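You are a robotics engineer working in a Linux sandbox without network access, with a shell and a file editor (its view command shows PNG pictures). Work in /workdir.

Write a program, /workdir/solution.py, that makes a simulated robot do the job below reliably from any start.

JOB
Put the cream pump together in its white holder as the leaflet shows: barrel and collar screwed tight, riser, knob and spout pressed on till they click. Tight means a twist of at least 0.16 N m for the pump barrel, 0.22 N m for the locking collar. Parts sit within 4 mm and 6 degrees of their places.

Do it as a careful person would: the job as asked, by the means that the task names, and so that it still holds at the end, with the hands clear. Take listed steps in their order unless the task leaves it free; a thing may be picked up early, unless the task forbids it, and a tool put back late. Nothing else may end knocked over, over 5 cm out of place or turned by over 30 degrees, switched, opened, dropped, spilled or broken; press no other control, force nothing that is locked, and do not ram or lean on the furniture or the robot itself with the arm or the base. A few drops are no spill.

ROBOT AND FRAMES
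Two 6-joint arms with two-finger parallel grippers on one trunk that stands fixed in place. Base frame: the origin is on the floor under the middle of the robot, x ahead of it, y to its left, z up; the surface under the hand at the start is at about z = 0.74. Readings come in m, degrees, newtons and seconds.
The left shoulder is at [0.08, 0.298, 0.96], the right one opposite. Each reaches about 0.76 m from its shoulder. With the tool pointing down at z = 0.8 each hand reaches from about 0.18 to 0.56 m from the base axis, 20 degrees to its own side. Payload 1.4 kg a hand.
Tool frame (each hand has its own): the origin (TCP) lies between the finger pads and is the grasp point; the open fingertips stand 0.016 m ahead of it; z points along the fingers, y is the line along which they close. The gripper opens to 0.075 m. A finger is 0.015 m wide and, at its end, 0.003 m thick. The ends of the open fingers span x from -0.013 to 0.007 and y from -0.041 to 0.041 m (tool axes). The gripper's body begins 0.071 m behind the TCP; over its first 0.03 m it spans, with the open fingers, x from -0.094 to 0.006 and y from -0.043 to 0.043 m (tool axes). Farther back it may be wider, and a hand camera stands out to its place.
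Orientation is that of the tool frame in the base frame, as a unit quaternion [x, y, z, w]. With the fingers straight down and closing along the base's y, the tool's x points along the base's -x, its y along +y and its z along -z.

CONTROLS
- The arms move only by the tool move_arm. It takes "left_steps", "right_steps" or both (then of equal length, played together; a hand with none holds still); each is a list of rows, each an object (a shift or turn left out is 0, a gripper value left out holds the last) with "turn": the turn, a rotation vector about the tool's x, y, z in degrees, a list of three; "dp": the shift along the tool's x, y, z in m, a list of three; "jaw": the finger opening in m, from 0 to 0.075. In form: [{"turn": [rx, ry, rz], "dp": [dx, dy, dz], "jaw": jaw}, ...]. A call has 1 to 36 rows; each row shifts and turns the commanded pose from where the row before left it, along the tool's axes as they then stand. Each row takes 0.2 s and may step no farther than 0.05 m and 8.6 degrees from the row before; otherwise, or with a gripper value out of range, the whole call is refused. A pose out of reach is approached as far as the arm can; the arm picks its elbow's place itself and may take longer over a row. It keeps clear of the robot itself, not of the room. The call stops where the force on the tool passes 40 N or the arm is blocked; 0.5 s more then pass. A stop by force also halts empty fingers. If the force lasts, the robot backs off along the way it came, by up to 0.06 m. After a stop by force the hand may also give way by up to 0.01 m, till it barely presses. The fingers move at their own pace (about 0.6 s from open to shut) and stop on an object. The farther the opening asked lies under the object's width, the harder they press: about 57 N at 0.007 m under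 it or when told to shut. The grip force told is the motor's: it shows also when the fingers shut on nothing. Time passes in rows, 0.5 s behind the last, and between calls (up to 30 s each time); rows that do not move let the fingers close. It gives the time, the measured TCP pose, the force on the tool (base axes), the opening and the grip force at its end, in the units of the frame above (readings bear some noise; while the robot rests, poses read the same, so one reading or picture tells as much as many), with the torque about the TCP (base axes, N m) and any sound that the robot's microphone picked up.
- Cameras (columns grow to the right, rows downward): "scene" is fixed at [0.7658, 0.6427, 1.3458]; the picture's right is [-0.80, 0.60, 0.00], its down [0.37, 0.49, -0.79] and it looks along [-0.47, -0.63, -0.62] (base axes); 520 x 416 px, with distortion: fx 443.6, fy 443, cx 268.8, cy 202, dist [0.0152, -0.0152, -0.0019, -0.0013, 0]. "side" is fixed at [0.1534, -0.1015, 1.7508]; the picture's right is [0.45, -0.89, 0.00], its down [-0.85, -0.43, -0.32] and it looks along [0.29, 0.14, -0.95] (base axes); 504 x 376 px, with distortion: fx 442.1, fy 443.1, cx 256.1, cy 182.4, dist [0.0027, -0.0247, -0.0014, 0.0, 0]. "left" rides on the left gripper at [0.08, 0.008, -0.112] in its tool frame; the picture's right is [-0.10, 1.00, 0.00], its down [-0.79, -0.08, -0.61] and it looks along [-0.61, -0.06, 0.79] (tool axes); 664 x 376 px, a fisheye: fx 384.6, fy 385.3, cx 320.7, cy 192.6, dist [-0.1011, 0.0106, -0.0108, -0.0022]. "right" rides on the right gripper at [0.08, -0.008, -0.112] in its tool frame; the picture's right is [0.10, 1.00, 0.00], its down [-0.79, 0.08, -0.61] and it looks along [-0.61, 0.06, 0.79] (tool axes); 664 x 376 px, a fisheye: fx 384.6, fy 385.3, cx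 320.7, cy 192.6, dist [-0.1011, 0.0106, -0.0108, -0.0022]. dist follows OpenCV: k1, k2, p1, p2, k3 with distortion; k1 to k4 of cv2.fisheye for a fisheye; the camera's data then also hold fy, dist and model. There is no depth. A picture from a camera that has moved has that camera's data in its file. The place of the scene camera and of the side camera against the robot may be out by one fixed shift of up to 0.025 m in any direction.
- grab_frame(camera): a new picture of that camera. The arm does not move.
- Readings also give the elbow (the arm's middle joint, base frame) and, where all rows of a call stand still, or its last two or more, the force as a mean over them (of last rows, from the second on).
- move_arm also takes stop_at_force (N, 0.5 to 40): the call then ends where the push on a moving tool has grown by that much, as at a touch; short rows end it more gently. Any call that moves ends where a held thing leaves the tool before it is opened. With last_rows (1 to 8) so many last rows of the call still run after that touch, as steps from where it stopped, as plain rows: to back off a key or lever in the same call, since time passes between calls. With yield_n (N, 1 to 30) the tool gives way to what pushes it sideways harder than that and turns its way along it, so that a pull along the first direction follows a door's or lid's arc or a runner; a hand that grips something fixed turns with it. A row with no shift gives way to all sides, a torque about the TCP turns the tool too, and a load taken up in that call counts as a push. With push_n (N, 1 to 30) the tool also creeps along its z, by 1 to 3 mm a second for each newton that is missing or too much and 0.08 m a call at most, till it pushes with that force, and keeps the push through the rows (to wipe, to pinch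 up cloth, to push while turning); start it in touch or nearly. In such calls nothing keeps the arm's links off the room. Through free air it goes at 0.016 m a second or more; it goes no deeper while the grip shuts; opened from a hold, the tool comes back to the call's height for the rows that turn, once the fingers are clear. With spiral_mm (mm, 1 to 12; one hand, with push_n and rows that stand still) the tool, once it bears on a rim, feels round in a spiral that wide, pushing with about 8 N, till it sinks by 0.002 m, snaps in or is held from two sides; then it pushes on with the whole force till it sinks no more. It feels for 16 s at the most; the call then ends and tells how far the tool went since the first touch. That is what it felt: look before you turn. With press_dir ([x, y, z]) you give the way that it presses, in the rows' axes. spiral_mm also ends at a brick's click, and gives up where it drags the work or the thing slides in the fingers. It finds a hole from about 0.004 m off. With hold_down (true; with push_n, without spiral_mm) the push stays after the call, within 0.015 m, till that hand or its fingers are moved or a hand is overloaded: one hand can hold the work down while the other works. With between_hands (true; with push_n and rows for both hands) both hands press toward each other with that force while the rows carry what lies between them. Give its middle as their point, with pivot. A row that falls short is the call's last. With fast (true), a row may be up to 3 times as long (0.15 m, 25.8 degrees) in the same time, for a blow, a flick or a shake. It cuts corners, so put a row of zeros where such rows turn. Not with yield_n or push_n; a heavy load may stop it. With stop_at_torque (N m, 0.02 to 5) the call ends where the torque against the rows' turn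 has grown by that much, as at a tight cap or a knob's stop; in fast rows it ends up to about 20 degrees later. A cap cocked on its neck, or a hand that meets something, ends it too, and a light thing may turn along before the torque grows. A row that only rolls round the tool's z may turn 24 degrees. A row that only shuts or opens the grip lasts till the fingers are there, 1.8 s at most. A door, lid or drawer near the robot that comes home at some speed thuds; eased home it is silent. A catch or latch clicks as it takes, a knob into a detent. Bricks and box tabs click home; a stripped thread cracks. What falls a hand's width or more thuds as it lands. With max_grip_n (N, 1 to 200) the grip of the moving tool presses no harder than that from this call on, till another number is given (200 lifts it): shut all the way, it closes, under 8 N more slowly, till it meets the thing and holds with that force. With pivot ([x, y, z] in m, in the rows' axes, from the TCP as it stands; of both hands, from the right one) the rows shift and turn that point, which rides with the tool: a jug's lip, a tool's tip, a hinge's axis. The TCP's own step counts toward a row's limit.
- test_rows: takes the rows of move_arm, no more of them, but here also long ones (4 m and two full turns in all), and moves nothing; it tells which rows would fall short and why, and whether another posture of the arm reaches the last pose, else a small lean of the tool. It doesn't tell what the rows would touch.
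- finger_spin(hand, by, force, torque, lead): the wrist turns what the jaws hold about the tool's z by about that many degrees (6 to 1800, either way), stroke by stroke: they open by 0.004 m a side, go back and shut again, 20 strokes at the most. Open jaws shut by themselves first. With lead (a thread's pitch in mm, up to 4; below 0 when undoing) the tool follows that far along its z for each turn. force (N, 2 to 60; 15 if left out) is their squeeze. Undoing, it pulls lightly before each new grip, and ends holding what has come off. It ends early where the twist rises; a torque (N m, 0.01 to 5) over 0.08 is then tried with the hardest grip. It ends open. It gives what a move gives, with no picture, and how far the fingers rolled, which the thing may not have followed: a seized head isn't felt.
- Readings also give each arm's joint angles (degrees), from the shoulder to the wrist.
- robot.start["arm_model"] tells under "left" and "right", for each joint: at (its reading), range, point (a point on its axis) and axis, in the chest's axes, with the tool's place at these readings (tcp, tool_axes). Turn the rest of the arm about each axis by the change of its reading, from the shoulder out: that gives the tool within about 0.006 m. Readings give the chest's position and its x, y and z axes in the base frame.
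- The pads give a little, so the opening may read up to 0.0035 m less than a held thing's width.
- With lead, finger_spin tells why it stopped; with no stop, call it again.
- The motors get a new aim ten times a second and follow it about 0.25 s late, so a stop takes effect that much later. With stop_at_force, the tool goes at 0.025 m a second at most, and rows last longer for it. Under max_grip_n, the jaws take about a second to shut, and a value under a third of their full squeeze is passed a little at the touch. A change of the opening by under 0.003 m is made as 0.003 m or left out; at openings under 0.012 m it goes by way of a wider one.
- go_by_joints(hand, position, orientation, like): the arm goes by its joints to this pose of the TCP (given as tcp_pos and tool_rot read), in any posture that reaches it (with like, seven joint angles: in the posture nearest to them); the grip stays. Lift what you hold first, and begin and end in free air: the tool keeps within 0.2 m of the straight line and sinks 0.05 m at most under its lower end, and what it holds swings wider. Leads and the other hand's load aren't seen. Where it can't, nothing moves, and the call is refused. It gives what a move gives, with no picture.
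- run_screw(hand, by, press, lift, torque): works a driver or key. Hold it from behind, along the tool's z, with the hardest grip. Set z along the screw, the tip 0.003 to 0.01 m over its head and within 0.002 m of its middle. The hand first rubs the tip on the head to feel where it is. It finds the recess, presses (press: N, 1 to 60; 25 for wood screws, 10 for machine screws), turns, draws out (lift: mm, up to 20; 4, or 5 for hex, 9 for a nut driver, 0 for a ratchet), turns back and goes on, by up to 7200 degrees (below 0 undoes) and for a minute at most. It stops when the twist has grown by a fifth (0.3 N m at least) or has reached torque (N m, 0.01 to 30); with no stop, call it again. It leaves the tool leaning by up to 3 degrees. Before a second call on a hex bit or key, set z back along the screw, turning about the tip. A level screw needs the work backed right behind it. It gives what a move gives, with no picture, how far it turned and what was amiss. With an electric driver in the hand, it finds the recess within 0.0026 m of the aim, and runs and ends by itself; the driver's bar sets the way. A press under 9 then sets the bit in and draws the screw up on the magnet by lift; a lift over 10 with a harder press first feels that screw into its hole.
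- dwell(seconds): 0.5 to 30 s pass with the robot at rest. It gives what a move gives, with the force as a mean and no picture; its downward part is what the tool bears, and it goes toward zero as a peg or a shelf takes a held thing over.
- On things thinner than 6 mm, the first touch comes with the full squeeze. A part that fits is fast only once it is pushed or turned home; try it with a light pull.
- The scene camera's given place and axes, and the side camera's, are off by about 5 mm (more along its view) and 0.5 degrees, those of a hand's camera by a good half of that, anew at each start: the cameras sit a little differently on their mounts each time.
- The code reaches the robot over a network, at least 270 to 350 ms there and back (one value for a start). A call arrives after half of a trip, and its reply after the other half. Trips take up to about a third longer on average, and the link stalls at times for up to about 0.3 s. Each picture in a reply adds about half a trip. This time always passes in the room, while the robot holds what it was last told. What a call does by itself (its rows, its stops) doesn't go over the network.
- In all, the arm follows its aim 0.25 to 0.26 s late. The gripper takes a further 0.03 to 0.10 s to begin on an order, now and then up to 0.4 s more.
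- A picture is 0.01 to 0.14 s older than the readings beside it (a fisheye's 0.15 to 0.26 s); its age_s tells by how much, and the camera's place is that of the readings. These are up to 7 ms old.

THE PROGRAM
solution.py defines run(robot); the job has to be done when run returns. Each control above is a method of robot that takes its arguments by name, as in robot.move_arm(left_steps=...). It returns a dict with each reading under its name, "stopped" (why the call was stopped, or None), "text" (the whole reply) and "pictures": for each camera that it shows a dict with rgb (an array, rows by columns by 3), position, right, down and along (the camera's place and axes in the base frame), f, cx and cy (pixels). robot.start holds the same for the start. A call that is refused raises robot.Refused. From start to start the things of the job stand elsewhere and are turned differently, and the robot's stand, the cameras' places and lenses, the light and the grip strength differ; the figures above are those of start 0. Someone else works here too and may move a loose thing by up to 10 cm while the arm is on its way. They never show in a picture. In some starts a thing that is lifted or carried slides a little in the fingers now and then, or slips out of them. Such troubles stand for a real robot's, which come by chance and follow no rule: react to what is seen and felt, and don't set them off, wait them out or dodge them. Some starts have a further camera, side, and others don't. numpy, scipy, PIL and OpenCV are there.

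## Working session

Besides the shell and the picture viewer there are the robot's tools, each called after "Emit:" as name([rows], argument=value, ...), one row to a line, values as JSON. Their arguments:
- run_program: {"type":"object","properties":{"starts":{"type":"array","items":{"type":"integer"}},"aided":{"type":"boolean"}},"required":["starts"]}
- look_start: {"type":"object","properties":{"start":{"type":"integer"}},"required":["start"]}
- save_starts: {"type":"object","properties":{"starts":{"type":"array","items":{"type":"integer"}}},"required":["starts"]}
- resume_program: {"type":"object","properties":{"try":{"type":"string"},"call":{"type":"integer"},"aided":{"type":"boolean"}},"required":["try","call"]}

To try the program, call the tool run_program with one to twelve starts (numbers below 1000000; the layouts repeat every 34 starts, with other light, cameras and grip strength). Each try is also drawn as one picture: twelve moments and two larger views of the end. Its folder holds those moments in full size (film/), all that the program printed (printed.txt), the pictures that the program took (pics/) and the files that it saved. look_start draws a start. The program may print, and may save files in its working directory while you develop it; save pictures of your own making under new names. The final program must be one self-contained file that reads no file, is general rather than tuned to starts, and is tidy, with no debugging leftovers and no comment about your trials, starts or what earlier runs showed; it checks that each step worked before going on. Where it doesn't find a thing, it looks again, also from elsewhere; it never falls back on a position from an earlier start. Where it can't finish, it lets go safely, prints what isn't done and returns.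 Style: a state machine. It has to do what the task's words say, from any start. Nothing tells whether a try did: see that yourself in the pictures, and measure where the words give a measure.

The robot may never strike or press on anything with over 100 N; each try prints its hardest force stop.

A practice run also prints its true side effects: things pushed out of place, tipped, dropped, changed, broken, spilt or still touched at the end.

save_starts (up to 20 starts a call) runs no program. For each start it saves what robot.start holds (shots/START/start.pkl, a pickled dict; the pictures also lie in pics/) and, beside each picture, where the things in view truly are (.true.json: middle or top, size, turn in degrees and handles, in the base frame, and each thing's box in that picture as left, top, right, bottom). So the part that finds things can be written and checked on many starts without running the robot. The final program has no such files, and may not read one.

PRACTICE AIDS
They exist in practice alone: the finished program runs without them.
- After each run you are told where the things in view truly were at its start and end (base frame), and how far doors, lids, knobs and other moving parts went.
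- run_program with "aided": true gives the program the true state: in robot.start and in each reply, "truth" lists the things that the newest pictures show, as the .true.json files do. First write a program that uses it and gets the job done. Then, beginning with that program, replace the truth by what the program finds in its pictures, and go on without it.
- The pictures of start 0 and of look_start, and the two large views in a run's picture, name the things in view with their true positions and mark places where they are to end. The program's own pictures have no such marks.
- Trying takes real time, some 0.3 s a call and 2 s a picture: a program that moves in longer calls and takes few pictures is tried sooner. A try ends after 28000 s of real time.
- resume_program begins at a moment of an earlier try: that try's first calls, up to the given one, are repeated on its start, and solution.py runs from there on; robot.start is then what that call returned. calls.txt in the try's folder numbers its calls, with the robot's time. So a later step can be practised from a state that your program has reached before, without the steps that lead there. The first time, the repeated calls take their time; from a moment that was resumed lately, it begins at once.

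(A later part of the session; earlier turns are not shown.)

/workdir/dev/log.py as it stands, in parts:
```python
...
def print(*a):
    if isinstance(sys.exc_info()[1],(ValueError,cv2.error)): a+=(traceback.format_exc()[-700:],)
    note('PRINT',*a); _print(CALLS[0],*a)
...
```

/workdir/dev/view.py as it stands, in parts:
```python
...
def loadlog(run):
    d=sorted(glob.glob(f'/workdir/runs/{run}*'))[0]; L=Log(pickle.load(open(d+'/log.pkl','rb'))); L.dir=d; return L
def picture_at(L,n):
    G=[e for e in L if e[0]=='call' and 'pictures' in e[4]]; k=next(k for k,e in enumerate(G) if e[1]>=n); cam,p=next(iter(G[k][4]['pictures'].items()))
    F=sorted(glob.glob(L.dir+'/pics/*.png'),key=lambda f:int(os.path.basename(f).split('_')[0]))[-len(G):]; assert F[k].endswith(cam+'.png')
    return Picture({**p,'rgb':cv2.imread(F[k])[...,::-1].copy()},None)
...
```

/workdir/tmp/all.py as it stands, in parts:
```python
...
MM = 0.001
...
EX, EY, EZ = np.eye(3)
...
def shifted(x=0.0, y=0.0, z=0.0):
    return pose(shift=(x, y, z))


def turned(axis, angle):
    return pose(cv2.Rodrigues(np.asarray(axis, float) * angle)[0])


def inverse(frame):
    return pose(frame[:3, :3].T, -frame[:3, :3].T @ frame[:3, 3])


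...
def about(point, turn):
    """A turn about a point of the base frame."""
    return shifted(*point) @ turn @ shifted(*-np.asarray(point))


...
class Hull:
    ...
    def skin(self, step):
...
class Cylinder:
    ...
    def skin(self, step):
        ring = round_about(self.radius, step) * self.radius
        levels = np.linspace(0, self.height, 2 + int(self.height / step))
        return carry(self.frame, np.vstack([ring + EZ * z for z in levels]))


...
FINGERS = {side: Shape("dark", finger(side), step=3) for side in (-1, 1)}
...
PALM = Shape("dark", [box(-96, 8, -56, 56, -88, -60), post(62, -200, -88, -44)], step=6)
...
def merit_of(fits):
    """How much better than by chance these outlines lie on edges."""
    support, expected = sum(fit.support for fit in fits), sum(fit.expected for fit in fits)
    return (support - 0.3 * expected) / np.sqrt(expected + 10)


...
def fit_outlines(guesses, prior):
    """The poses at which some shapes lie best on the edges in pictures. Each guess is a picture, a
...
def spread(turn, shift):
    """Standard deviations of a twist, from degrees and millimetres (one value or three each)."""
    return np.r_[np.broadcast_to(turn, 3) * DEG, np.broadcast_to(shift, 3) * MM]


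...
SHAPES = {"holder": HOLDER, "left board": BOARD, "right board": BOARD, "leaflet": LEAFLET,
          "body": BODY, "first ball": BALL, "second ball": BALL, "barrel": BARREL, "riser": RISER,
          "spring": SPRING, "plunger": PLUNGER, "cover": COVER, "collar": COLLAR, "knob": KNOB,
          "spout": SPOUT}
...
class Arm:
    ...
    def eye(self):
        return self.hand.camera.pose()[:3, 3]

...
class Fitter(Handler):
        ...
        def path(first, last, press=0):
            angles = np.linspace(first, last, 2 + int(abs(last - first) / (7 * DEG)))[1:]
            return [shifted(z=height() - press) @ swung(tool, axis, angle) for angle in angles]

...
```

```bash
cd /workdir && cat src/80_job.py; cat dev/snap.py dev/view.py dev/log.py dev/r.sh dev/x26.py
```

```text
# ---------------------------------------------------------------------------------------------
# The state machine. Each state is a method that returns the next one.
# ---------------------------------------------------------------------------------------------

class Job:
    PATIENCE = 8        # setbacks in one step
    LEGS = 12           # times that a part is set down on the way, in one step

    def __init__(self, robot):
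        self.fitter, self.troubles = Fitter(robot), (Setback, robot.Refused, ValueError, cv2.error)
        self.world, self.things = self.fitter.world, self.fitter.things
        self.steps = list(STEPS)
        self.surveys = self.setbacks = self.legs = 0
        self.arm, self.thing, self.carry = self.fitter.arms["left"], None, None
        self.engaged = self.fastened = False

    @property
    def step(self):
        return self.steps[0]

    def run(self):
        state = self.start
        while state:
            try:
                state = state()
            except self.troubles as trouble:
                print(f"Setback: {trouble}.")
                self.setbacks += 1
                self.arm.hand.mishaps += (self.arm.hand.posture(),)
                state = self.recover if self.setbacks <= self.PATIENCE else self.finish

    def start(self):
        self.fitter.calibrate()
        return self.survey

    def survey(self):
        """Finds all things, and looks once more from elsewhere if one is missing."""
        for _ in range(2):
            self.fitter.survey(variety=min(self.surveys, 1))
            self.surveys += 1
            if all(thing.known for thing in self.things.values()):
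                break
        return self.plan

    def plan(self):
        """Chooses what to pick up next and where to bring it."""
        holder, part = self.things["holder"], self.things[self.step.part]
        for thing in (holder, self.things["left board"]):
            if not thing.known:
                raise Setback(f"the {thing.name} is not to be seen")
        if not part.known:      # it is not on the table, so it may be in the pump
            self.thing, self.fastened, part.known = part, self.step.means == "weight", True
            part.missed_at.clear()
            return self.check
        self.fitter.refresh()
        self.thing, self.carry = choose_carry(self.world, self.step, self.fitter.seat_of(self.step))
        self.arm = self.fitter.arms[self.carry.hand.name]
        self.legs += not self.carry.to_seat
        return self.fetch if self.legs <= self.LEGS else self.finish

    def fetch(self):
        if not self.fitter.approach(self.arm, self.thing, self.carry.grasp):
            self.legs += 1
            return self.plan
        self.fitter.pick(self.arm, self.thing, self.carry.grasp)
        self.world.clicked = False
        return self.hand_over if self.carry.relay else self.insert if self.carry.to_seat else self.shift

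    def hand_over(self):
        self.fitter.bring(self.arm, self.carry.goal)
        self.arm, (self.carry, to_table) = self.arm.partner, self.carry.relay
        self.arm.origin = to_table.goal
        self.fitter.take_from_partner(self.arm, self.carry.grasp)
        return self.insert

    def shift(self):
        """Sets a part down elsewhere, to get it out of the way or to take it anew."""
        self.fitter.set_down(self.arm, self.carry.goal)
        return self.plan

    def insert(self):
        self.fitter.bring(self.arm, self.carry.goal @ shifted(z=(self.step.clear + 18) * MM))
        return self.enter

    def enter(self):
        for attempt in range(3):
            self.fitter.offer(self.arm, self.step, attempt)
            if self.fitter.lower(self.arm, self.step) or self.world.clicked:
                return self.fasten
            self.fitter.withdraw(self.arm, self.step)
        raise Setback(f"the {self.step.part} does not go in")

    def fasten(self):
        self.engaged = True
        if self.step.means == "screw" and not self.fitter.screw(self.arm, self.step):
            return self.lift_out
        if self.step.means == "press":
            self.fitter.press(self.arm, self.step)
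        self.fastened = True
        return self.check

    def lift_out(self):
        """A part that spins freely has missed its thread, and has to go in anew."""
        print(f"The {self.step.part} has missed its thread.")
        self.legs += 3
        if self.legs > self.LEGS:
            return self.finish
        self.fitter.withdraw(self.arm, self.step)
        self.engaged = False
        return self.enter

    def check(self):
        """Lets go, and looks whether the part sits where it belongs."""
        step, thing, fastened = self.step, self.thing, self.fastened
        if self.arm.load:
            self.arm.release(self.things[step.base])
        in_sight = self.fitter.measure(self.arm, step)
        self.engaged = self.fastened = False
        felt = fastened and step.means != "weight"
        if fastened and self.fitter.seated(step) if in_sight else felt:
            return self.advance
        sideways, _, angle = self.fitter.misfit(step)
        if not in_sight:
            thing.lose()
        elif felt or step.means != "weight" and sideways < 3.5 * MM and angle < 8 * DEG:
            return self.regrip
        thing.attach(None)
        raise Setback(f"the {step.part} is not on its seat")

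    def regrip(self):
        """Takes a part that is in but not fast where it stands."""
        self.legs += 1
        if self.legs > self.LEGS:
            return self.finish
        hand, grasp = Planner(self.world, self.thing).in_place(self.step)
        self.arm, self.engaged = self.fitter.arms[hand.name], True
        if not self.fitter.approach(self.arm, self.thing, grasp):
            return self.regrip
        self.fitter.grip(self.arm, self.thing, grasp)
        return self.fasten

    def advance(self):
        print(f"The {self.step.part} is in place.")
        self.fitter.built.append(self.steps.pop(0))
        self.setbacks = self.legs = 0
        for hand in self.world.hands.values():
            hand.mishaps = ()
        return self.plan if self.steps else self.finish

    def recover(self):
        if self.engaged and self.thing.known:
            return self.check
        self.engaged = self.fastened = False
        self.free_hands()
        return self.survey

    def free_hands(self):
        for arm in self.fitter.arms.values():
            if arm.load and self.engaged:
                arm.release(self.things[self.step.base])
            elif arm.load:
                self.fitter.put_back(arm)
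            arm.back_off()

    def finish(self):
        """Leaves the hands empty and clear, and tells how far the job has got."""
        for _ in range(3):
            try:
                self.free_hands()
                self.fitter.park()
                break
            except self.troubles as trouble:
                print(f"Setback: {trouble}.")
        left = ", ".join(step.part for step in self.steps)
        print(f"Not done: {left}." if left else "The pump is together.")


def run(robot):
    Job(robot).run()
from view import *
import io
World.clicked=False
Hand.mishaps=()
def thaw(L,call,state=None,robot=None):
    e=[e for e in L if e[0]=='snap' and e[1]==call and state in (None,e[2])][-1]
    class U(pickle.Unpickler):
        def persistent_load(s,k): return robot if k=='ROBOT' else Exception if k=='REFUSED' else eval(k)
        def find_class(s,m,n): return globals()[n] if n in globals() and not m.startswith(('numpy','builtins')) else super().find_class(m,n)
    return U(io.BytesIO(e[3])).load()
def tilt(t): return angle_between(t[:3,2],-EZ)/DEG
def topview(W,centre,size=0.3,n=430):
    ter=W.terrain(); g=np.moveaxis(np.mgrid[size/2:-size/2:n*1j,size/2:-size/2:n*1j],0,-1)+centre[:2]
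    h=ter.floors(g)[...,0]; return cv2.applyColorMap(np.uint8(np.clip(np.sqrt(np.maximum(h-TABLE,0)/0.2),0,1)*255),cv2.COLORMAP_TURBO)[...,::-1].copy()
def at_call(W,L,n):
    r=[e for e in L if e[0]=='call' and e[1]<=n and e[2]=='move_arm'][-1][4]
    for name,h in W.hands.items(): h.arrive(pose(Rotation.from_quat(r[name+'_tool_rot']).as_matrix(),r[name+'_tcp_pos']),r[name+'_finger_gap'])
"view.py RUN call[,call..] [thing|-] [size]: overlays of logged fits (red=before, green/magenta=after)"
from lib import *
class Log(list): pass
def loadlog(run):
    d=sorted(glob.glob(f'/workdir/runs/{run}*'))[0]; L=Log(pickle.load(open(d+'/log.pkl','rb'))); L.dir=d; return L
def picture_at(L,n):
    G=[e for e in L if e[0]=='call' and 'pictures' in e[4]]; k=next(k for k,e in enumerate(G) if e[1]>=n); cam,p=next(iter(G[k][4]['pictures'].items()))
    F=sorted(glob.glob(L.dir+'/pics/*.png'),key=lambda f:int(os.path.basename(f).split('_')[0]))[-len(G):]; assert F[k].endswith(cam+'.png')
    return Picture({**p,'rgb':cv2.imread(F[k])[...,::-1].copy()},None)
def draw(L,n,focus=None,size=None,px=480,plain=False):
    n=next(e[1] for e in L if e[0]=='call' and e[1]>=n and 'pictures' in e[4]); p=picture_at(L,n); F=[e for e in L if e[0]=='fit' and e[1]==n]
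    lab=f'{n} '+' '.join(f'{e[3][:6]}:{e[6]:.2f}' for e in F)
    if not F: return p.rgb,lab
    hand=inverse(F[0][8])@F[0][10]; scr=[(PALM,hand)]+[(FINGERS[s],hand@shifted(y=s*F[0][9]/2)) for s in (-1,1)]
    e=next((e for e in F if e[3]==focus),F[-1]); sh=SHAPES[e[3]]
    if focus=='-':
        im=cv2.resize(p.rgb,None,fx=1.4,fy=1.4,interpolation=cv2.INTER_CUBIC)
        for e in F:
            o=seen_outline(p,SHAPES[e[3]],e[5],scr)
            for u in (p.project(carry(e[5],o.points))+.5)*1.4-.5: cv2.circle(im,tuple((u*16).astype(int)),12,(0,255,0) if e[6]>0.4 else (255,0,0),-1,cv2.LINE_AA,4)
        return im,lab
    return zoom(p,carry(e[5],sh.centre),size or sh.radius*2.3,px,[] if plain else [(SHAPES[f[3]],f[5]) for f in F],scr+[(SHAPES[f[3]],f[5]) for f in F],F[0][8][2,:3],0.7),lab
if __name__=='__main__':
    L=loadlog(sys.argv[1]); focus=sys.argv[3] if len(sys.argv)>3 else None; size=float(sys.argv[4]) if len(sys.argv)>4 else None
    R=[draw(L,int(n.rstrip('p')),focus,size,plain=n.endswith('p')) for n in sys.argv[2].split(',')]
    grid([r[0] for r in R],2 if focus=='-' else 4,'/workdir/tmp/a.png',1,[r[1] for r in R])
# ---- dev logging wrapper ----
import sys,functools,faulthandler,resource
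def rel(a,b): return (to_twist(inverse(a)@b)/spread(1,1)).round(1)
VERBOSE=False
def note(*a):
    LOG.append(('note',CALLS[0],' '.join(map(str,a))))
_print=print
def save_notes(): open('notes.txt','w').write(''.join('%d %s\n'%e[1:] for e in LOG if e[0]=='note'))
def print(*a):
    if isinstance(sys.exc_info()[1],(ValueError,cv2.error)): a+=(traceback.format_exc()[-700:],)
    note('PRINT',*a); _print(CALLS[0],*a)
def wrap(cls,name,pre=None,post=None):
    f=getattr(cls,name)
    @functools.wraps(f)
    def g(self,*a,**k):
        if pre: pre(self,*a,**k)
        r=f(self,*a,**k)
        if post: post(r,self,*a,**k)
        return r
    setattr(cls,name,g)
def tilt(t): return angle_between(t[:3,2],-EZ)/DEG
def where(t): p=t.pose(); return '%s %s t%.0f y%.0f'%(t.name,(t.centre()*1e3).round(),angle_between(p[:3,2],EZ)/DEG,heading(p[:3,0])/DEG) if t.known else t.name+' UNKNOWN'
class Pk(pickle.Pickler):
    def persistent_id(s,o):
        if isinstance(o,Spy): return 'ROBOT'
        if isinstance(o,type) and o.__name__=='Refused': return 'REFUSED'
        if isinstance(o,(Shape,Step)) or (isinstance(o,type) and o.__module__==Shape.__module__):
            for k,v in globals().items():
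                if v is o: return k
            for i,v in enumerate(STEPS):
                if v is o: return 'STEPS[%d]'%i
        return None
def freeze(job,state):
    import io
    for a in job.fitter.arms.values(): a.reply={k:v for k,v in a.reply.items() if k!='pictures'}
    b=io.BytesIO(); Pk(b).dump(job); LOG.append(('snap',CALLS[0],state,b.getvalue()))
def thaw(data,robot):
    import io
    class U(pickle.Unpickler):
        def persistent_load(s,k): return robot if k=='ROBOT' else robot.Refused if k=='REFUSED' else eval(k)
        def find_class(s,m,n): return globals()[n] if n in globals() and not m.startswith(('numpy','builtins')) else super().find_class(m,n)
    return U(io.BytesIO(data)).load()
def state_pre(name):
    def pre(job):
        note('==',name,job.step.part if job.steps else '','t=%.0f cpu=%.0f'%(max(a.reply.get('time_s',0) for a in job.fitter.arms.values()),time.process_time()),'mem=%d'%(resource.getrusage(resource.RUSAGE_SELF).ru_maxrss/1024))
        if name in ('plan','survey'): save_notes()
        if name in ('plan','insert','fasten','check','survey','recover'): freeze(job,name)
    return pre
for _n,_f in list(vars(Job).items()):
    if callable(_f) and _n not in ('__init__','run','free_hands') and _f.__code__.co_argcount==1: wrap(Job,_n,state_pre(_n))
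def plan_post(r,job):
    c=job.carry
    if c: note('  plan',where(job.thing),'|',c.hand.name,'cost %.1f'%c.cost,'at',c.grasp.point*1e3,'tilt %.0f>%.0f'%(tilt(job.thing.pose()@c.grasp.tool),tilt(c.goal@c.grasp.tool)),'seat' if c.to_seat else ('to',(c.goal[:3,3]*1e3).round(),c.goal[2,2].round(1)))
wrap(Job,'plan',None,plan_post)
wrap(Handler,'survey',None,lambda r,s,*a,**k:[note('    ',where(t)) for t in s.things.values()])
def learn_post(r,w,view,*things):
    note('    look',view.hand.name[0],*['%s %.2f/%.0f'%(t.name,f.share,f.expected) for t,f in zip(things,r)],rel(things[0].pose(),things[-1].pose()) if len(things)>1 else rel(np.eye(4),things[0].local) if things and things[0].held() else where(things[0]) if things else '')
wrap(World,'learn',None,learn_post)
wrap(Handler,'sees',None,lambda r,*a,**k: r or note('    NOT SEEN'))
def arm_state(arm): return 'strain %s F %s gap %.1f'%((arm.strain()/MM).round(1),arm.force().round(),arm.hand.gap*1e3)
def seat_state(s,arm,step): return '%s %s'%(rel(s.seat_of(step),s.things[step.part].pose()),arm_state(arm))
for _n in ('align','offer','lower','feel','peck','screw','press','measure'):
    wrap(Fitter,_n,(lambda n:lambda s,arm,step,*a,**k:note('  >',n,seat_state(s,arm,step)) if n in ('feel','peck') else None)(_n),(lambda n:lambda r,s,arm,step,*a,**k:note('  <',n,r,seat_state(s,arm,step)))(_n))
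wrap(Handler,'grip',None,lambda r,s,arm,thing,grasp:note('  < grip',arm_state(arm),'off',rel(inverse(grasp.tool),thing.local)))
wrap(Handler,'watch',None,lambda r,s,arm,*a,**k:note('  < watch',arm.name,r))
wrap(Arm,'torque_about',None,lambda r,arm,p:LOG.append(('torque',CALLS[0],r)))
RESUME=None
Hand.mishaps=(); World.clicked=False
def run(robot):
    robot=Spy(robot); faulthandler.enable(open('fault.txt','w'))
    try:
        if RESUME:
            L=pickle.load(open(f'/workdir/runs/{RESUME[0]}/log.pkl','rb')); e=[e for e in L if e[0]=='snap' and e[1]==RESUME[1] and e[2]==RESUME[2]][0]
            job=thaw(e[3],robot); CALLS[0]=RESUME[1]; del L
            job.start=getattr(job,RESUME[2])
        else: job=Job(robot)
        job.PATIENCE=3; job.run()
    except BaseException: print(traceback.format_exc()[-900:])
    save_log(); save_notes()
#!/bin/sh
# dev/r.sh RUN CALL STATE [extra files] : resume build
cd /workdir; echo "RESUME=('$1',$2,'$3')" > tmp/resume.py; shift 3; ./build.sh dev/log.py tmp/resume.py "$@"
# stop after the present step
_adv=Job.advance
def adv(self):
    _adv(self); self.steps=[]; return self.finish
Job.advance=adv
```

```bash
cd /workdir && sed -n 1,205p src/10_shapes.py | grep -n "class \|def \|self\.\(centre\|radius\|skin\|solids\)" | head -60; cat dev/lib.py | head -30; grep -n "'fit'" dev/*.py | head; sed -n 1,200p runs/060_start171/notes.txt | cut -c1-170 | sed -n 1,90p
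```

```text
5:def along_line(start, end, step):
10:def round_about(radius, step):
16:class Hull:
19:    def __init__(self, lower, upper):
26:    def distance(self, points):
29:    def crossing(self, eye, rays):
35:    def edges(self, step):
40:    def limbs(self, eye, step):
44:    def skin(self, step):
55:class Cylinder:
56:    def __init__(self, diameter, start, end):
58:        self.radius, self.height = diameter * MM / 2, length(end - start)
62:    def distance(self, points):
64:        out = length(local[..., :2]) - self.radius
68:    def crossing(self, eye, rays):
72:        half = np.sqrt(np.maximum(middle ** 2 - (eye[:2] @ eye[:2] - self.radius ** 2) / spread, 0))
76:    def edges(self, step):
77:        ring = round_about(self.radius, step)
79:        return np.vstack([np.c_[carry(self.frame, ring * self.radius + EZ * z), ways]
82:    def limbs(self, eye, step):
84:        if length(eye[:2]) <= self.radius:
86:        angles = heading(eye) + np.arccos(self.radius / length(eye[:2])) * np.array([-1, 1])
89:        points = carry(self.frame, np.tile(axis, (2, 1)) + normals * self.radius)
93:    def skin(self, step):
94:        ring = round_about(self.radius, step) * self.radius
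99:class Sphere:
100:    def __init__(self, diameter, height):
101:        self.radius, self.centre = diameter * MM / 2, EZ * height * MM
103:    def distance(self, points):
104:        return length(points - self.centre) - self.radius
106:    def crossing(self, eye, rays):
107:        eye, spread = eye - self.centre, (rays ** 2).sum(1)
109:        half = np.sqrt(np.maximum(middle ** 2 - (eye @ eye - self.radius ** 2) / spread, 0))
112:    def edges(self, step):
115:    def limbs(self, eye, step):
116:        toward = unit(eye - self.centre)
117:        ring = carry(swing(EZ, toward), round_about(self.radius, step))
118:        normals = unit(ring + toward * self.radius / length(eye - self.centre))
119:        return np.c_[self.centre + normals * self.radius, np.cross(toward, ring), normals]
121:    def skin(self, step):
122:        return self.centre + self.radius * np.vstack([round_about(self.radius, step), EZ, -EZ])
125:def rectangle(x0, x1, y0, y1, z):
129:def box(x0, x1, y0, y1, z0, z1):
133:def post(diameter, z0, z1, x=0.0, y=0.0):
138:class Outline:
145:    def __getitem__(self, keep):
148:    def __len__(self):
152:class Shape:
155:    def __init__(self, tone, solids, cuts=(), marks=(), step=2):
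156:        self.tone, self.solids, self.cuts, self.step = tone, list(solids), list(cuts), step * MM
157:        self.skin = np.vstack([solid.skin(3 * self.step) for solid in self.solids])
158:        self.centre = (self.skin.min(0) + self.skin.max(0)) / 2
159:        self.radius = length(self.skin - self.centre).max()
162:    def distance(self, points):
163:        result = np.min([solid.distance(points) for solid in self.solids], axis=0)
168:    def convex_edges(self):
170:        edges = np.vstack([piece.edges(self.step) for piece in self.solids + self.cuts])
179:    def painted(self, band):
185:    def thickness(self, eye, rays, near, far):
189:        for solid in self.solids:
import glob,sys,pickle,time,os
sys.path.insert(0,'/workdir'); sys.path.insert(0,'/workdir/dev')
os.environ.setdefault('OMP_NUM_THREADS','1'); os.environ.setdefault('OPENBLAS_NUM_THREADS','1')
open('/workdir/tmp/all.py','w').write(''.join(open(_f).read() for _f in sorted(glob.glob('/workdir/src/*.py')))); exec(compile(open('/workdir/tmp/all.py').read(),'/workdir/tmp/all.py','exec'))
from util import grid,crop
from truth import load
np.set_printoptions(precision=3,suppress=True,linewidth=170)
def start_of(s): return pickle.load(open(f'/workdir/shots/{s%34}/start.pkl','rb'))
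def arrive(W,e):
    "feed a log entry's readings to the hands; returns hand, picture"
    for n,h in W.hands.items():
        if n==e['cam']: tool=camera_pose(e['pic'])@inverse(h.mount)
        else: tool=pose(Rotation.from_quat(e['r'][n+'_tool_rot']).as_matrix(),e['r'][n+'_tcp_pos'])
        h.arrive(tool,e['r'][n+'_finger_gap'])
    h=W.hands[e['cam']]; return h,Picture(e['pic'],h.gap)
def zoom(picture,centre,size,n=400,pieces=(),screens=None,up=None,gamma=1):
    "pinhole crop round a camera-frame point with outlines of (shape, relative) drawn"
    D=length(centre); z=centre/D; x=unit(np.cross(z,up)) if up is not None else unit(np.cross(EY,z)); R=np.c_[x,np.cross(z,x),z]; f=n*D/size
    X,Y=np.meshgrid(np.arange(n)-n/2,np.arange(n)-n/2); u=picture.project(np.stack([X/f,Y/f,np.ones_like(X)],-1)@R.T).astype(np.float32)
    im=cv2.remap(picture.rgb,u[...,0],u[...,1],cv2.INTER_CUBIC)
    if gamma!=1: im=(255*(im/255.)**gamma).astype(np.uint8)
    for sh,rel in pieces:
        o=seen_outline(picture,sh,rel,[s for s in (screens or []) if not (s[0] is sh and np.allclose(s[1],rel,atol=2e-2))])
        P=carry(rel,o.points)@R
        for p,out in zip(P[:,:2]/P[:,2:]*f+n/2,o.outer): cv2.circle(im,tuple(np.clip(p*16,-9999,99999).round().astype(int)),14,(0,255,0) if out else (255,0,255),-1,cv2.LINE_AA,4)
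    return im
TN={'valve body':'body','pump barrel':'barrel','riser tube':'riser','return spring':'spring','pump plunger':'plunger','cover plate':'cover','locking collar':'collar','pump knob':'knob','pump spout':'spout'}
def named(truth):
    out={}
    for t in truth:
dev/b2.py:5:    F=[e for e in L if e[0]=='fit' and 'ball' in e[3]]
dev/c2.py:11:            e=next(e for e in L if e[0]=='fit' and e[1]==n[1] and e[3]==name); sh=SHAPES[name]
dev/c4.py:6:    p=picture_at(L,n); F=[e for e in L if e[0]=='fit' and e[1]==n][-1]; sh=SHAPES[F[3]]
dev/c6.py:15:            p=picture_at(L,n[1]); e=[e for e in L if e[0]=='fit' and e[1]==n[1] and e[3]==name][-1]
dev/h1.py:8:        n=ns[0]; F={e[3]:e for e in L if e[0]=='fit' and e[1]==n}; st=STEPS[shown]; e=F[st.base]; p=picture_at(L,n)
dev/h2.py:7:        n=ns[0]; F={e[3]:e for e in L if e[0]=='fit' and e[1]==n}; st=STEPS[shown]; e=F[st.base]; p=picture_at(L,n)
dev/hooks.py:25:    for (view,t),b,fit in zip(sights,before,fits): C=view.camera.pose(); LOG.append(('fit',view.picture.call,view.hand.name,t.name,b,fit.relative,fit.share,fit.expected,C,view.picture.gap,C@view.robot[0][1],seen(view.camera,t)))
dev/mem.py:16:watch(Chart,'__init__'); watch(Search,'candidates'); watch(World,'fit'); watch(Terrain,'__init__'); watch(Terrain,'room')
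dev/r1.py:8:        if e[0]=='fit' and e[3]=='left board' and e[6]>0.6:
dev/sl.py:10:        if e[0]=='fit' and e[3]==held and e[2]==hand and e[1]!=0:
311 == survey riser t=590 cpu=1 mem=96
349      holder [490.  -1. 750.] t0 y-90
349      left board [444. 262. 744.] t0 y-88
349      right board [ 428. -268.  744.] t0 y-87
349      leaflet [ 718. -136.  872.] t1 y-111
349      body [490.  -0. 770.] t0 y-90
349      first ball [490.  29. 770.] t0 y-90
349      second ball [490. -35. 764.] t0 y-90
349      barrel [490.  29. 821.] t0 y-90
349      riser [ 489. -248.  808.] t151 y60
349      spring [455. 233. 776.] t0 y0
349      plunger [662. 210. 779.] t1 y-0
349      cover [ 359. -436.  753.] t5 y-155
349      collar [ 391. -107.  749.] t1 y19
349      knob [ 439. -179.  759.] t0 y-0
349      spout [ 482. -341.  779.] t0 y-87
349 == plan riser t=694 cpu=32 mem=269
349   plan riser [ 489. -248.  808.] t151 y-34 | right cost 7.2 at [ 0.  0. 65.] tilt 51>10 ('to', array([405., -43., 751.]), np.float64(0.0))
349 == fetch riser t=694 cpu=43 mem=283
351     look r riser 0.72/27 riser [ 490. -247.  808.] t151 y-34
354     look r riser 0.75/76 riser [ 490. -248.  807.] t151 y-34
356     look r riser 0.75/73 riser [ 490. -248.  807.] t151 y-34
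358   < grip strain [ 0.1  0.3 -0.3] F [ 1. -0.  0.] gap 20.8 off [-0.2  0.   0.1  0.   0.5 -0.2]
360     look r riser 0.58/64 [-57.7  57.  -75.4 -62.7  -0.9 -13.2]
360 == shift riser t=740 cpu=45 mem=283
362     look r riser 0.43/66 [-57.7  57.9 -75.7 -61.9   0.  -12. ]
371     look r riser 0.50/76 riser [359.  -1. 752.] t92 y-135
371 == plan riser t=759 cpu=46 mem=283
371   plan riser [359.  -1. 752.] t92 y-135 | right cost 3.0 at [ 0.  0. 65.] tilt 32>60 seat
371 == fetch riser t=759 cpu=47 mem=283
373     look r riser 0.68/72 riser [356.  -1. 751.] t91 y-135
375     look r riser 0.65/85 riser [356.  -1. 750.] t91 y-135
377     look r riser 0.65/87 riser [356.  -1. 750.] t91 y-135
380   < grip strain [0.1 0.5 0.3] F [ 3.  4. -0.] gap 21.3 off [-0.1  0.   0.4  0.  -0.1 -0.1]
382     look r riser 0.60/64 [-91.5 -91.7  52.4  56.7   0.7  43.9]
382 == insert riser t=780 cpu=49 mem=283
384     look r riser 0.70/63 [-91.  -90.9  52.8  56.7   0.5  42.9]
384 == enter riser t=788 cpu=49 mem=283
385     look r body 0.00/0 riser 0.70/63 [   0.2   -2.6 -165.2   36.2   -8.3   58.6]
386   < watch left True
387     look l body 0.53/37 riser 0.64/32 [   1.4    0.1 -165.3   37.8   -6.8   58. ]
391     look r body 0.60/5 riser 0.70/63 [  -1.5   -1.7 -165.5   32.7   -0.9   50.2]
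392     look l body 0.57/33 riser 0.70/29 [  -1.5   -1.9 -165.5   33.    -1.4   50.3]
396     look r body 0.78/6 riser 0.70/62 [   0.3   -0.2 -165.7   35.7    0.5   50.2]
397     look l body 0.57/35 riser 0.67/30 [   0.3   -0.3 -165.7   35.7    0.4   50.2]
399     look r body 0.78/7 riser 0.69/63 [   0.3   -0.3 -165.7   35.5    0.3   50. ]
400     look l body 0.57/34 riser 0.67/30 [   0.3   -0.3 -165.7   35.6    0.2   50. ]
403   < align None [-0.5  0.1 -0.   0.5 -1.8 23.8] strain [0.4 0.4 0.3] F [ 1. -0.  2.] gap 21.3
403   < offer None [-0.5  0.1 -0.   0.5 -1.8 23.8] strain [0.4 0.4 0.3] F [ 1. -0.  2.] gap 21.3
407   > peck [-0.7  0.3  0.  -1.3 -2.5 10.6] strain [ 1.3 -1.1  5.5] F [-7. -4.  8.] gap 21.3
409     look r body 0.77/23 riser 0.71/59 [   0.5    0.2 -165.8   34.1    1.    40.6]
410     look l body 0.57/31 riser 0.68/28 [   0.6    0.  -165.8   34.3    0.8   40.7]
414     look r body 0.82/19 riser 0.69/62 [  -0.2    0.1 -166.    34.2    0.4   41.5]
415     look l body 0.57/31 riser 0.68/31 [  -0.2   -0.1 -166.    34.3    0.2   41.6]
416   < align None [ 0.1 -0.1 -0.   0.3  0.2 14.5] strain [-0.1  0.1  0.1] F [ 2.  2. -2.] gap 21.3
440   < peck False [-1.4 -0.7  0.   0.   1.  11.3] strain [3.1 1.8 6. ] F [1. 0. 2.] gap 21.1
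440   < lower False [-1.4 -0.7  0.   0.   1.  11.3] strain [3.1 1.8 6. ] F [1. 0. 2.] gap 21.1
443     look r riser 0.71/62 [-90.2 -89.8  53.4  57.4   0.1  41.4]
444     look r body 0.00/0 riser 0.72/63 [  -1.1    0.2 -167.4   36.5   -2.2   55.6]
445   < watch left True
446     look l body 0.47/32 riser 0.59/36 [  -0.6    2.  -167.4   36.7   -0.9   55. ]
450     look r body 0.49/1 riser 0.71/61 [  -0.7   -0.2 -167.2   34.     0.3   51. ]
451     look l body 0.52/27 riser 0.53/36 [  -1.4    0.1 -167.1   32.    -0.9   52.8]
455     look r body 0.76/8 riser 0.71/60 [   0.9   -0.3 -167.5   37.8    1.7   48.2]
456     look l body 0.52/28 riser 0.54/36 [   1.    -0.6 -167.5   37.8    1.5   48. ]
460     look r body 0.77/6 riser 0.70/61 [   0.6   -0.4 -167.6   36.8   -0.    49.3]
461     look l body 0.53/28 riser 0.59/36 [   0.6   -0.3 -167.6   36.7    0.2   49.3]
464   < align None [-0.1 -0.2 -0.   1.2 -1.1 23.9] strain [0.3 0.5 0.3] F [-3. -3. -2.] gap 21.3
464   < offer None [-0.1 -0.2 -0.   1.2 -1.1 23.9] strain [0.3 0.5 0.3] F [-3. -3. -2.] gap 21.3
467   > peck [-0.6 -0.1  0.   1.3 -3.2 13.1] strain [1.8 1.  5. ] F [-2. -2.  7.] gap 21.3
469     look r body 0.79/11 riser 0.70/62 [   0.1    0.3 -167.8   33.7    1.9   44.3]
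470     look l body 0.50/26 riser 0.53/36 [   0.2    0.  -167.9   33.8    1.6   44.3]
474     look r body 0.82/8 riser 0.72/61 [   0.     0.3 -168.    34.5    0.5   45.5]
475     look l body 0.51/26 riser 0.58/37 [   0.     0.1 -168.1   34.6    0.3   45.5]
476   < align None [-0.1 -0.  -0.   0.1 -0.4 18.6] strain [0.1 0.  0.3] F [-1. -2. -2.] gap 21.3
479   < peck True [ 0.2  0.2  0.  -0.4 -1.  10.7] strain [ 0.5 -1.1  3. ] F [-5. -3.  1.] gap 21.3
480   > peck [ 0.   0.2  0.  -0.8 -1.8 10. ] strain [ 1.3 -1.4  5.3] F [-4. -1.  8.] gap 21.3
482     look r body 0.80/15 riser 0.72/61 [   0.3   -0.3 -168.    34.4    1.    42.2]
483     look l body 0.50/26 riser 0.57/36 [   0.3   -0.6 -168.    34.6    0.6   42.3]
486     look r body 0.79/12 riser 0.71/61 [   0.1   -0.2 -168.    34.6    0.2   43.3]
487     look l body 0.49/26 riser 0.57/36 [   0.1   -0.3 -168.    34.7    0.    43.2]
487   < align None [ 0.2  0.1 -0.   0.3 -0.1 16.8] strain [0.1 0.4 0.9] F [ 1.  1. -3.] gap 21.3
511   < peck False [-1.1 -0.6 -0.  -0.4  1.1 13.3] strain [ 5.1 -0.4  8.2] F [0. 0. 3.] gap 21.1
511   < lower False [-1.1 -0.6 -0.  -0.4  1.1 13.3] strain [ 5.1 -0.4  8.2] F [0. 0. 3.] gap 21.1
514     look r riser 0.74/59 [-89.4 -89.   54.1  58.2   0.1  39.9]
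515     look r body 0.00/0 riser 0.72/61 [  -1.4   -0.1 -168.9   36.8   -0.6   57. ]
516   < watch left True
517     look l body 0.55/29 riser 0.48/51 [  -2.1    1.3 -168.9   35.8    0.3   56.3]
521     look r body 0.63/3 riser 0.72/59 [   0.6   -0.2 -169.3   37.7    0.7   50.9]
522     look l body 0.64/30 riser 0.47/52 [   0.2   -0.2 -169.4   37.5    0.5   50.7]
```

```bash
cd /workdir/dev && cat > e1.py <<'EOF'
"e1.py RUNGLOB thing: merit of logged fit vs flips"
from view import *
def merits(L,e,moves):
    p=picture_at(L,e[1]); sh=SHAPES[e[3]]
    hand=inverse(e[8])@e[10]; scr=[(PALM,hand)]+[(FINGERS[s],hand@shifted(y=s*e[9]/2)) for s in (-1,1)]
    prior=np.diag(spread(1,1.5)**2)
    return [merit_of(fit_outlines([(p,sh,e[5]@m,scr)],prior)) for m in moves]
if __name__=='__main__':
  for d in sorted(glob.glob('/workdir/runs/'+sys.argv[1]+'*')):
    if not os.path.exists(d+'/log.pkl'): continue
    L=loadlog(os.path.basename(d)); name=sys.argv[2]; sh=SHAPES[name]
    main=sh.solids[0].skin(3*MM); mid=(main.min(0)+main.max(0))/2
    moves=[np.eye(4),about(sh.centre,turned(EX,np.pi)),about(mid,turned(EX,np.pi))]
    looks=[e[1] for e in L if e[0]=='note' and 'look' in e[2] and e[2].split()[2]==name and ' t' in e[2]]
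    out=[]
    for n in looks[:8]:
        e=[e for e in L if e[0]=='fit' and e[1]==n and e[3]==name]
        if e: out.append('%d:%s'%(n,np.round(merits(L,e[-1],moves),1)))
    print(os.path.basename(d),*out)
EOF
python e1.py 060 riser; python e1.py 059 riser
```

```text
060_start171 351:[1.9 0.9 2.2] 354:[3.3 2.7 3.9] 356:[2.5 1.7 3.6] 371:[2.  1.3 3. ] 373:[3.1 2.1 3.6] 375:[3.1 2.3 3.6] 377:[3.2 2.2 3.4] 593:[2.5 1.6 3. ]Traceback (most recent call last):
  File "/workdir/dev/e1.py", line 14, in <module>
    looks=[e[1] for e in L if e[0]=='note' and 'look' in e[2] and e[2].split()[2]==name and ' t' in e[2]]
                                                                  ~~~~~~~~~~~~^^^
IndexError: list index out of range
```

```bash
cd /workdir/dev && sed -i "s/e\[2\].split()\[2\]==name/e[2].split()[2:3]==[name]/" e1.py && python e1.py 059 riser; python e1.py 057 riser; python e1.py 055 barrel; python e1.py 057 barrel
```

```text
059_start164 352:[2.5 1.2 1.5] 354:[3.1 1.8 1.9] 356:[3.2 2.3 2.1]
059_start170 313:[2.3 1.1 1.6] 315:[3.1 1.7 1.7] 317:[3.1 1.9 1.7]
059_start171 302:[2.8 1.3 1.5] 304:[3.1 2.  1.8] 306:[3.2 2.1 1.9]
059_start172 326:[2.7 1.1 1.5] 329:[3.5 1.5 1.9] 331:[3.7 1.6 2. ]
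059_start173 351:[3.  1.4 2. ] 354:[3.6 2.1 2.3] 356:[3.5 2.2 2.4]
059_start174 299:[2.8 1.2 1.5] 302:[3.3 1.5 1.8] 304:[3.3 1.6 1.7]
059_start175 292:[2.7 1.1 1.5] 295:[3.5 1.5 1.9] 297:[3.4 1.5 2. ]
059_start176 356:[2.6 1.2 1.5] 359:[3.2 1.5 1.6] 361:[3.1 1.9 1.8]
059_start198 309:[2.4 1.2 1.4] 311:[3.  1.7 1.7] 314:[3.1 2.1 2. ]
059_start232 309:[2.2 1.1 1.4] 312:[3.3 1.7 2. ] 314:[3.2 2.4 2.1] 358:[2.8 2.2 2.5] 361:[1.2 0.5 1. ] 363:[3.  1.1 1.6] 365:[3.1 1.2 1.5]
057_start14 398:[2.3 1.  1.3] 401:[2.8 1.5 1.6] 403:[2.9 1.6 1.4] 449:[2.2 1.3 1.3] 452:[2.7 1.  1.6] 454:[3.  1.3 1.5]
057_start15 405:[2.3 1.1 1.5] 408:[2.5 1.4 1.2] 410:[2.6 1.7 1.3]
057_start16 404:[2.6 1.2 1.3] 406:[3.6 1.5 2. ] 408:[3.6 1.5 1.9]
057_start17 498:[2.6 1.1 1.3] 501:[2.9 1.7 1.3] 503:[2.8 1.4 1.2] 550:[2.4 1.2 2.1] 553:[3.3 1.2 2. ] 555:[2.4 1.  1.5] 601:[1.8 0.9 1.6] 603:[2.9 0.9 1.6]
057_start18 464:[2.4 1.1 1.5] 467:[2.9 2.  1.5] 469:[2.9 1.9 1.6]
057_start19 494:[2.7 1.6 1.6] 497:[3.2 1.7 2. ] 500:[3.4 2.3 2.1]
057_start20 417:[2.1 0.8 1. ] 420:[2.6 1.3 1.2] 423:[2.7 1.4 1.5] 469:[2.  1.4 1.8] 472:[2.7 1.6 2.4] 474:[2.7 1.7 2.5]
057_start21
057_start22
057_start23 439:[2.4 1.  1.4] 442:[3.  1.6 1.6] 444:[2.8 1.8 1.5] 543:[ 0.  -0.3 -0. ] 545:[2.8 2.  2.7] 550:[0.8 0.5 0.8] 552:[1.3 0.9 1.3] 573:[2.3 1.8 1.9]
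055_start148 147:[3.  1.8 2.9] 149:[3.7 1.8 3.6] 151:[3.4 1.8 3.5] 402:[3.8 1.  2.1]
055_start149 178:[2.9 0.4 2.2] 180:[4.1 0.6 1.6] 182:[3.3 0.8 1.7] 198:[3.6 1.1 1.7] 200:[2.1 0.9 1.2] 202:[3.5 2.4 2.6] 204:[4.3 2.7 2.8] 498:[3.9 1.  1.9]
055_start150 146:[-1.3 -1.2 -1.3] 148:[-2.7 -2.6 -2.2] 188:[1.5 0.2 0.7] 190:[3.6 1.7 2.9] 192:[3.5 0.9 2.7] 470:[4.  1.  2.4]
055_start151 150:[2.1 0.7 1.4] 152:[2.5 0.5 2.1] 154:[2.8 0.8 2.5] 404:[3.8 0.8 1.9]
055_start152 135:[2.7 1.7 1.1] 137:[2.6 1.2 1.9] 139:[3.1 1.8 2.2] 158:[3.9 2.2 2.1] 160:[2.9 1.3 2.3] 162:[2.9 1.  2.6] 164:[3.2 1.  2.9] 400:[3.9 0.9 1.6]
055_start153 148:[2.5 1.3 2.4] 150:[3.2 1.5 3.1] 152:[2.8 1.3 2.6] 396:[3.2 0.4 1.5]
055_start154 150:[2.2 0.4 0.4] 153:[4.2 1.1 0.9] 155:[3.9 0.8 1.1] 170:[3.3 0.8 0.8] 172:[ 1.1  0.  -0.1] 174:[ 1.3 -0.   0.2] 176:[2.1 0.  0.6] 467:[2.3 0.3 1.1]
055_start155 300:[1.9 0.7 1.9] 303:[1.6 0.7 1.8] 305:[1.8 1.4 2.1] 574:[3.4 0.6 1.7]
055_start156 146:[2.7 1.2 2.7] 148:[2.7 1.1 2.8] 150:[2.9 1.7 2.9] 391:[3.1 1.  1.4]
055_start157 177:[3.  0.6 1.5] 179:[3.9 0.5 1.3] 181:[4.2 0.8 1.7] 196:[3.8 0.8 1.5] 199:[3.3 1.  1.9] 201:[4.3 0.7 1.5] 203:[4.4 1.1 1.1] 428:[4.3 0.9 2.6]
055_start158 133:[3.3 0.3 1.6] 136:[3.9 0.6 1.4] 138:[4.  1.1 2.1] 156:[3.2 1.2 2. ] 159:[2.6 1.5 0.8] 162:[4.2 2.2 2.8] 164:[4.1 2.6 3. ] 404:[4.5 1.3 2.4]
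055_start159 155:[2.2 0.6 1.9] 157:[2.3 0.8 2.1] 159:[2.3 0.9 2.1] 425:[1.2 0.1 0.3] 428:[3.  1.1 1.3] 430:[3.3 1.7 2. ] 797:[1.5 0.3 0.3] 799:[2.7 1.2 1.2]
057_start14 252:[2.2 1.1 1.8] 255:[2.8 1.2 2.6] 257:[2.9 1.2 3. ] 535:[3.6 0.7 1.8]
057_start15 195:[2.1 0.7 1.6] 198:[2.  0.2 1.6] 201:[2.4 0.6 2. ] 250:[1.5 0.6 1.1] 252:[3.  1.2 2.2] 254:[2.6 0.4 2.1] 495:[3.6 0.6 1.7]
057_start16 184:[3.1 1.5 1.5] 186:[3.6 2.1 2.3] 188:[3.2 1.9 2.2] 236:[1.6 0.6 1.2] 239:[3.9 0.3 1.2] 241:[3.9 0.9 1.5] 258:[2.9 1.2 1.6] 260:[2.4 1.  0.6]
057_start17 334:[2.9 1.5 2.9] 337:[3.5 1.9 3.6] 340:[2.9 1.4 2.8] 738:[3.7 0.7 2. ]
057_start18 246:[2.2 0.4 0.3] 248:[4.8 1.3 1.4] 250:[4.  0.8 1.2] 297:[2.7 0.9 1.2] 300:[3.4 1.6 1. ] 302:[3.6 1.5 0.6] 317:[2.2 0.5 0.4] 319:[2.2 0.3 0.5]
057_start19 340:[2.3 0.6 2.1] 343:[2.8 1.  2.8] 345:[3.1 1.2 3.1] 638:[4.3 1.2 2.4]
057_start20 199:[2.6 1.1 2.5] 201:[2.8 1.2 3. ] 203:[3.1 1.3 3.1] 253:[1.5 0.4 1.1] 256:[1.7 1.1 1.5] 258:[1.7 0.2 1.8] 580:[3.1 1.  1.3]
057_start21
057_start22
057_start23 205:[2.2 0.8 2. ] 208:[2.4 0.9 2.2] 210:[1.9 0.4 1.6] 260:[2.9 0.8 2. ] 263:[3.7 0.7 1.6] 266:[3.3 0.7 2.1] 286:[3.6 0.8 2. ] 289:[2.5 0.7 0.2]
```

```bash
cd /workdir && cat dev/rs.py dev/rs3.py dev/rs2.py; grep -n "== survey\|PRINT" runs/060_start171/notes.txt; grep -n "reconsider" src/*.py dev/*.py
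```

```text
"rs.py RUN CALL part [x y]: replay a survey from its snapshot, print the tests for a part"
from snap import *
run,call,part=sys.argv[1],int(sys.argv[2]),sys.argv[3]; L=loadlog(run)
C={e[1]:e for e in L if e[0]=='call'}
class Robot:
    Refused=KeyError; n=call
    def nxt(s,kind):
        s.n+=1
        if C[s.n][2]!=kind: print('stop at',s.n,kind); raise SystemExit
        return C[s.n][4]
    def move_arm(s,**k): return {**s.nxt('move_arm'),'text':''}
    def grab_frame(s,camera):
        r=s.nxt('grab_frame'); return {'pictures':{camera:{**r['pictures'][camera],'rgb':picture_at(L,s.n).rgb}}}
R=Robot(); job=thaw(L,call,'survey',R); job.troubles=(Setback,)
_t=Search.test; _c=Search.candidates; _o=Search.outline_places
def desc(sh,p): return '%s t%.0f y%.0f'%((carry(p,sh.centre)*1e3).round(),angle_between(p[:3,2],EZ)/DEG,heading(p[:3,2] if abs(p[2,2])<.9 else p[:3,0])/DEG)
def test(s,t,p):
    r=_t(s,t,p)
    if t.name==part: print('  test',desc(t.shape,r[1]),'%.2f'%r[0])
    return r
def cand(s,sh,a,busy):
    r=_c(s,sh,a,busy)
    if sh is SHAPES[part]:
        global S,BUSY; S,BUSY=s,busy
        for sc,p in r: print('  cand',a,'%.1f'%sc,desc(sh,p))
        ims=np.hstack([np.uint8(busy*200+s.free*55)[::-1,::-1]]); cv2.imwrite('../tmp/b.png',cv2.resize(ims,None,fx=3,fy=3,interpolation=0))
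    return r
Search.test=test; Search.candidates=cand
job.survey()
for t in job.things.values():
    if t.shape in GRIPS: print(t.name,t.known and desc(t.shape,t.pose()))
if len(sys.argv)>4:
    x,y=float(sys.argv[4]),float(sys.argv[5]); near=length(BENCH-(x,y))<0.03; print('busy share',BUSY[near].mean(),'free',S.free[near].mean())
    t=job.things[part]; t.known=False
    for a in range(len(ATTITUDES[t.shape])):
        for sc,p in _c(S,t.shape,a,near)[:3]: print(a,'%.1f'%sc,desc(t.shape,p),'%.2f'%_t(S,t,p)[0])
    im=np.max([c.edges()[c.cells(BENCH[...,0],BENCH[...,1],S.floor+0.01)] for c in S.charts],0)
    cv2.imwrite('../tmp/a.png',cv2.resize(np.vstack([np.uint8(im*300)[::-1,::-1],np.uint8(BUSY*200+S.free*55)[::-1,::-1]]),None,fx=3,fy=3,interpolation=0))
"rs.py RUN CALL part [x y]: replay a survey from its snapshot, print the tests for a part"
from snap import *
run,call,part=sys.argv[1],int(sys.argv[2]),sys.argv[3]; L=loadlog(run)
C={e[1]:e for e in L if e[0]=='call'}
class Robot:
    Refused=KeyError; n=call
    def nxt(s,kind):
        s.n+=1
        if C[s.n][2]!=kind: print('stop at',s.n,kind); raise SystemExit
        return C[s.n][4]
    def move_arm(s,**k): return {**s.nxt('move_arm'),'text':''}
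    def grab_frame(s,camera):
        r=s.nxt('grab_frame'); return {'pictures':{camera:{**r['pictures'][camera],'rgb':picture_at(L,s.n).rgb}}}
R=Robot(); job=thaw(L,call,'survey',R); job.troubles=(Setback,)
_t=Search.test; _c=Search.candidates; _o=Search.outline_places
def desc(sh,p): return '%s t%.0f y%.0f'%((carry(p,sh.centre)*1e3).round(),angle_between(p[:3,2],EZ)/DEG,heading(p[:3,2] if abs(p[2,2])<.9 else p[:3,0])/DEG)
def test(s,t,p):
    r=_t(s,t,p)
    if t.name==part: print('  test',desc(t.shape,r[1]),'%.2f'%r[0])
    return r
def cand(s,sh,a,busy):
    r=_c(s,sh,a,busy)
    if sh is SHAPES[part]:
        global S,BUSY; S,BUSY=s,busy
        for sc,p in r: print('  cand',a,'%.1f'%sc,desc(sh,p))
        ims=np.hstack([np.uint8(busy*200+s.free*55)[::-1,::-1]]); cv2.imwrite('../tmp/b.png',cv2.resize(ims,None,fx=3,fy=3,interpolation=0))
    return r

job.survey()
for t in job.things.values():
    if t.shape in GRIPS: print(t.name,t.known and desc(t.shape,t.pose()))
job.plan(); c=job.carry
print('PLAN',job.thing.name,c.hand.name,c.cost,c.to_seat,c.goal[:3,3].round(3))
"rs2.py RUN.. : replay first surveys; tell where the result differs from the run's, and low merits"
from snap import *
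import re,time
def one(run):
    L=loadlog(run); C={e[1]:e for e in L if e[0]=='call'}
    call=[e for e in L if e[0]=='snap' and e[2]=='survey'][0][1]; nxt=[e for e in L if e[0]=='snap' and e[2]=='plan'][0][1]
    class Robot:
        Refused=KeyError; n=call
        def nxt(s,kind):
            s.n+=1
            if C[s.n][2]!=kind: raise StopIteration
            return C[s.n][4]
        def move_arm(s,**k): return {**s.nxt('move_arm'),'text':''}
        def grab_frame(s,camera):
            r=s.nxt('grab_frame'); return {'pictures':{camera:{**r['pictures'][camera],'rgb':picture_at(L,s.n).rgb}}}
    job=thaw(L,call,'survey',Robot()); old=thaw(L,nxt,'plan'); low.clear(); t0=time.time()
    try: job.survey()
    except StopIteration: print(run,'diverged')
    bad=[(n,t.known and (t.centre()*1e3).round(),(old.things[n].centre()*1e3).round()) for n,t in job.things.items() if not t.known or length(t.centre()-old.things[n].centre())>0.008]
    print(run,'%.0fs'%(time.time()-t0),low,bad,flush=True)
low=[]; _b=Search.best_place
def bp(s,t,h):
    r=_b(s,t,h)
    if r[0]<2.5 and t.shape is not BALL: low.append("%s %.1f"%(t.name,r[0]))
    return r
Search.best_place=bp
for r in sys.argv[1:]: one(r)
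1:311 == survey riser t=590 cpu=1 mem=96
113:578 PRINT Setback: the riser does not go in.
117:593 == survey riser t=1103 cpu=66 mem=283
213:840 PRINT Setback: the riser does not go in.
217:852 == survey riser t=1576 cpu=104 mem=286
296:1051 PRINT Setback: the riser does not go in.
300:1067 PRINT Not done: riser, spring, plunger, cover, collar, knob, spout.
src/40_world.py:112:    def reconsider(self, view, thing):
src/70_cell.py:66:        self.world.reconsider(view, thing)
dev/rp2.py:15:_l=World.learn; _r=World.reconsider
dev/rp2.py:21:World.learn=learn; World.reconsider=rec
```

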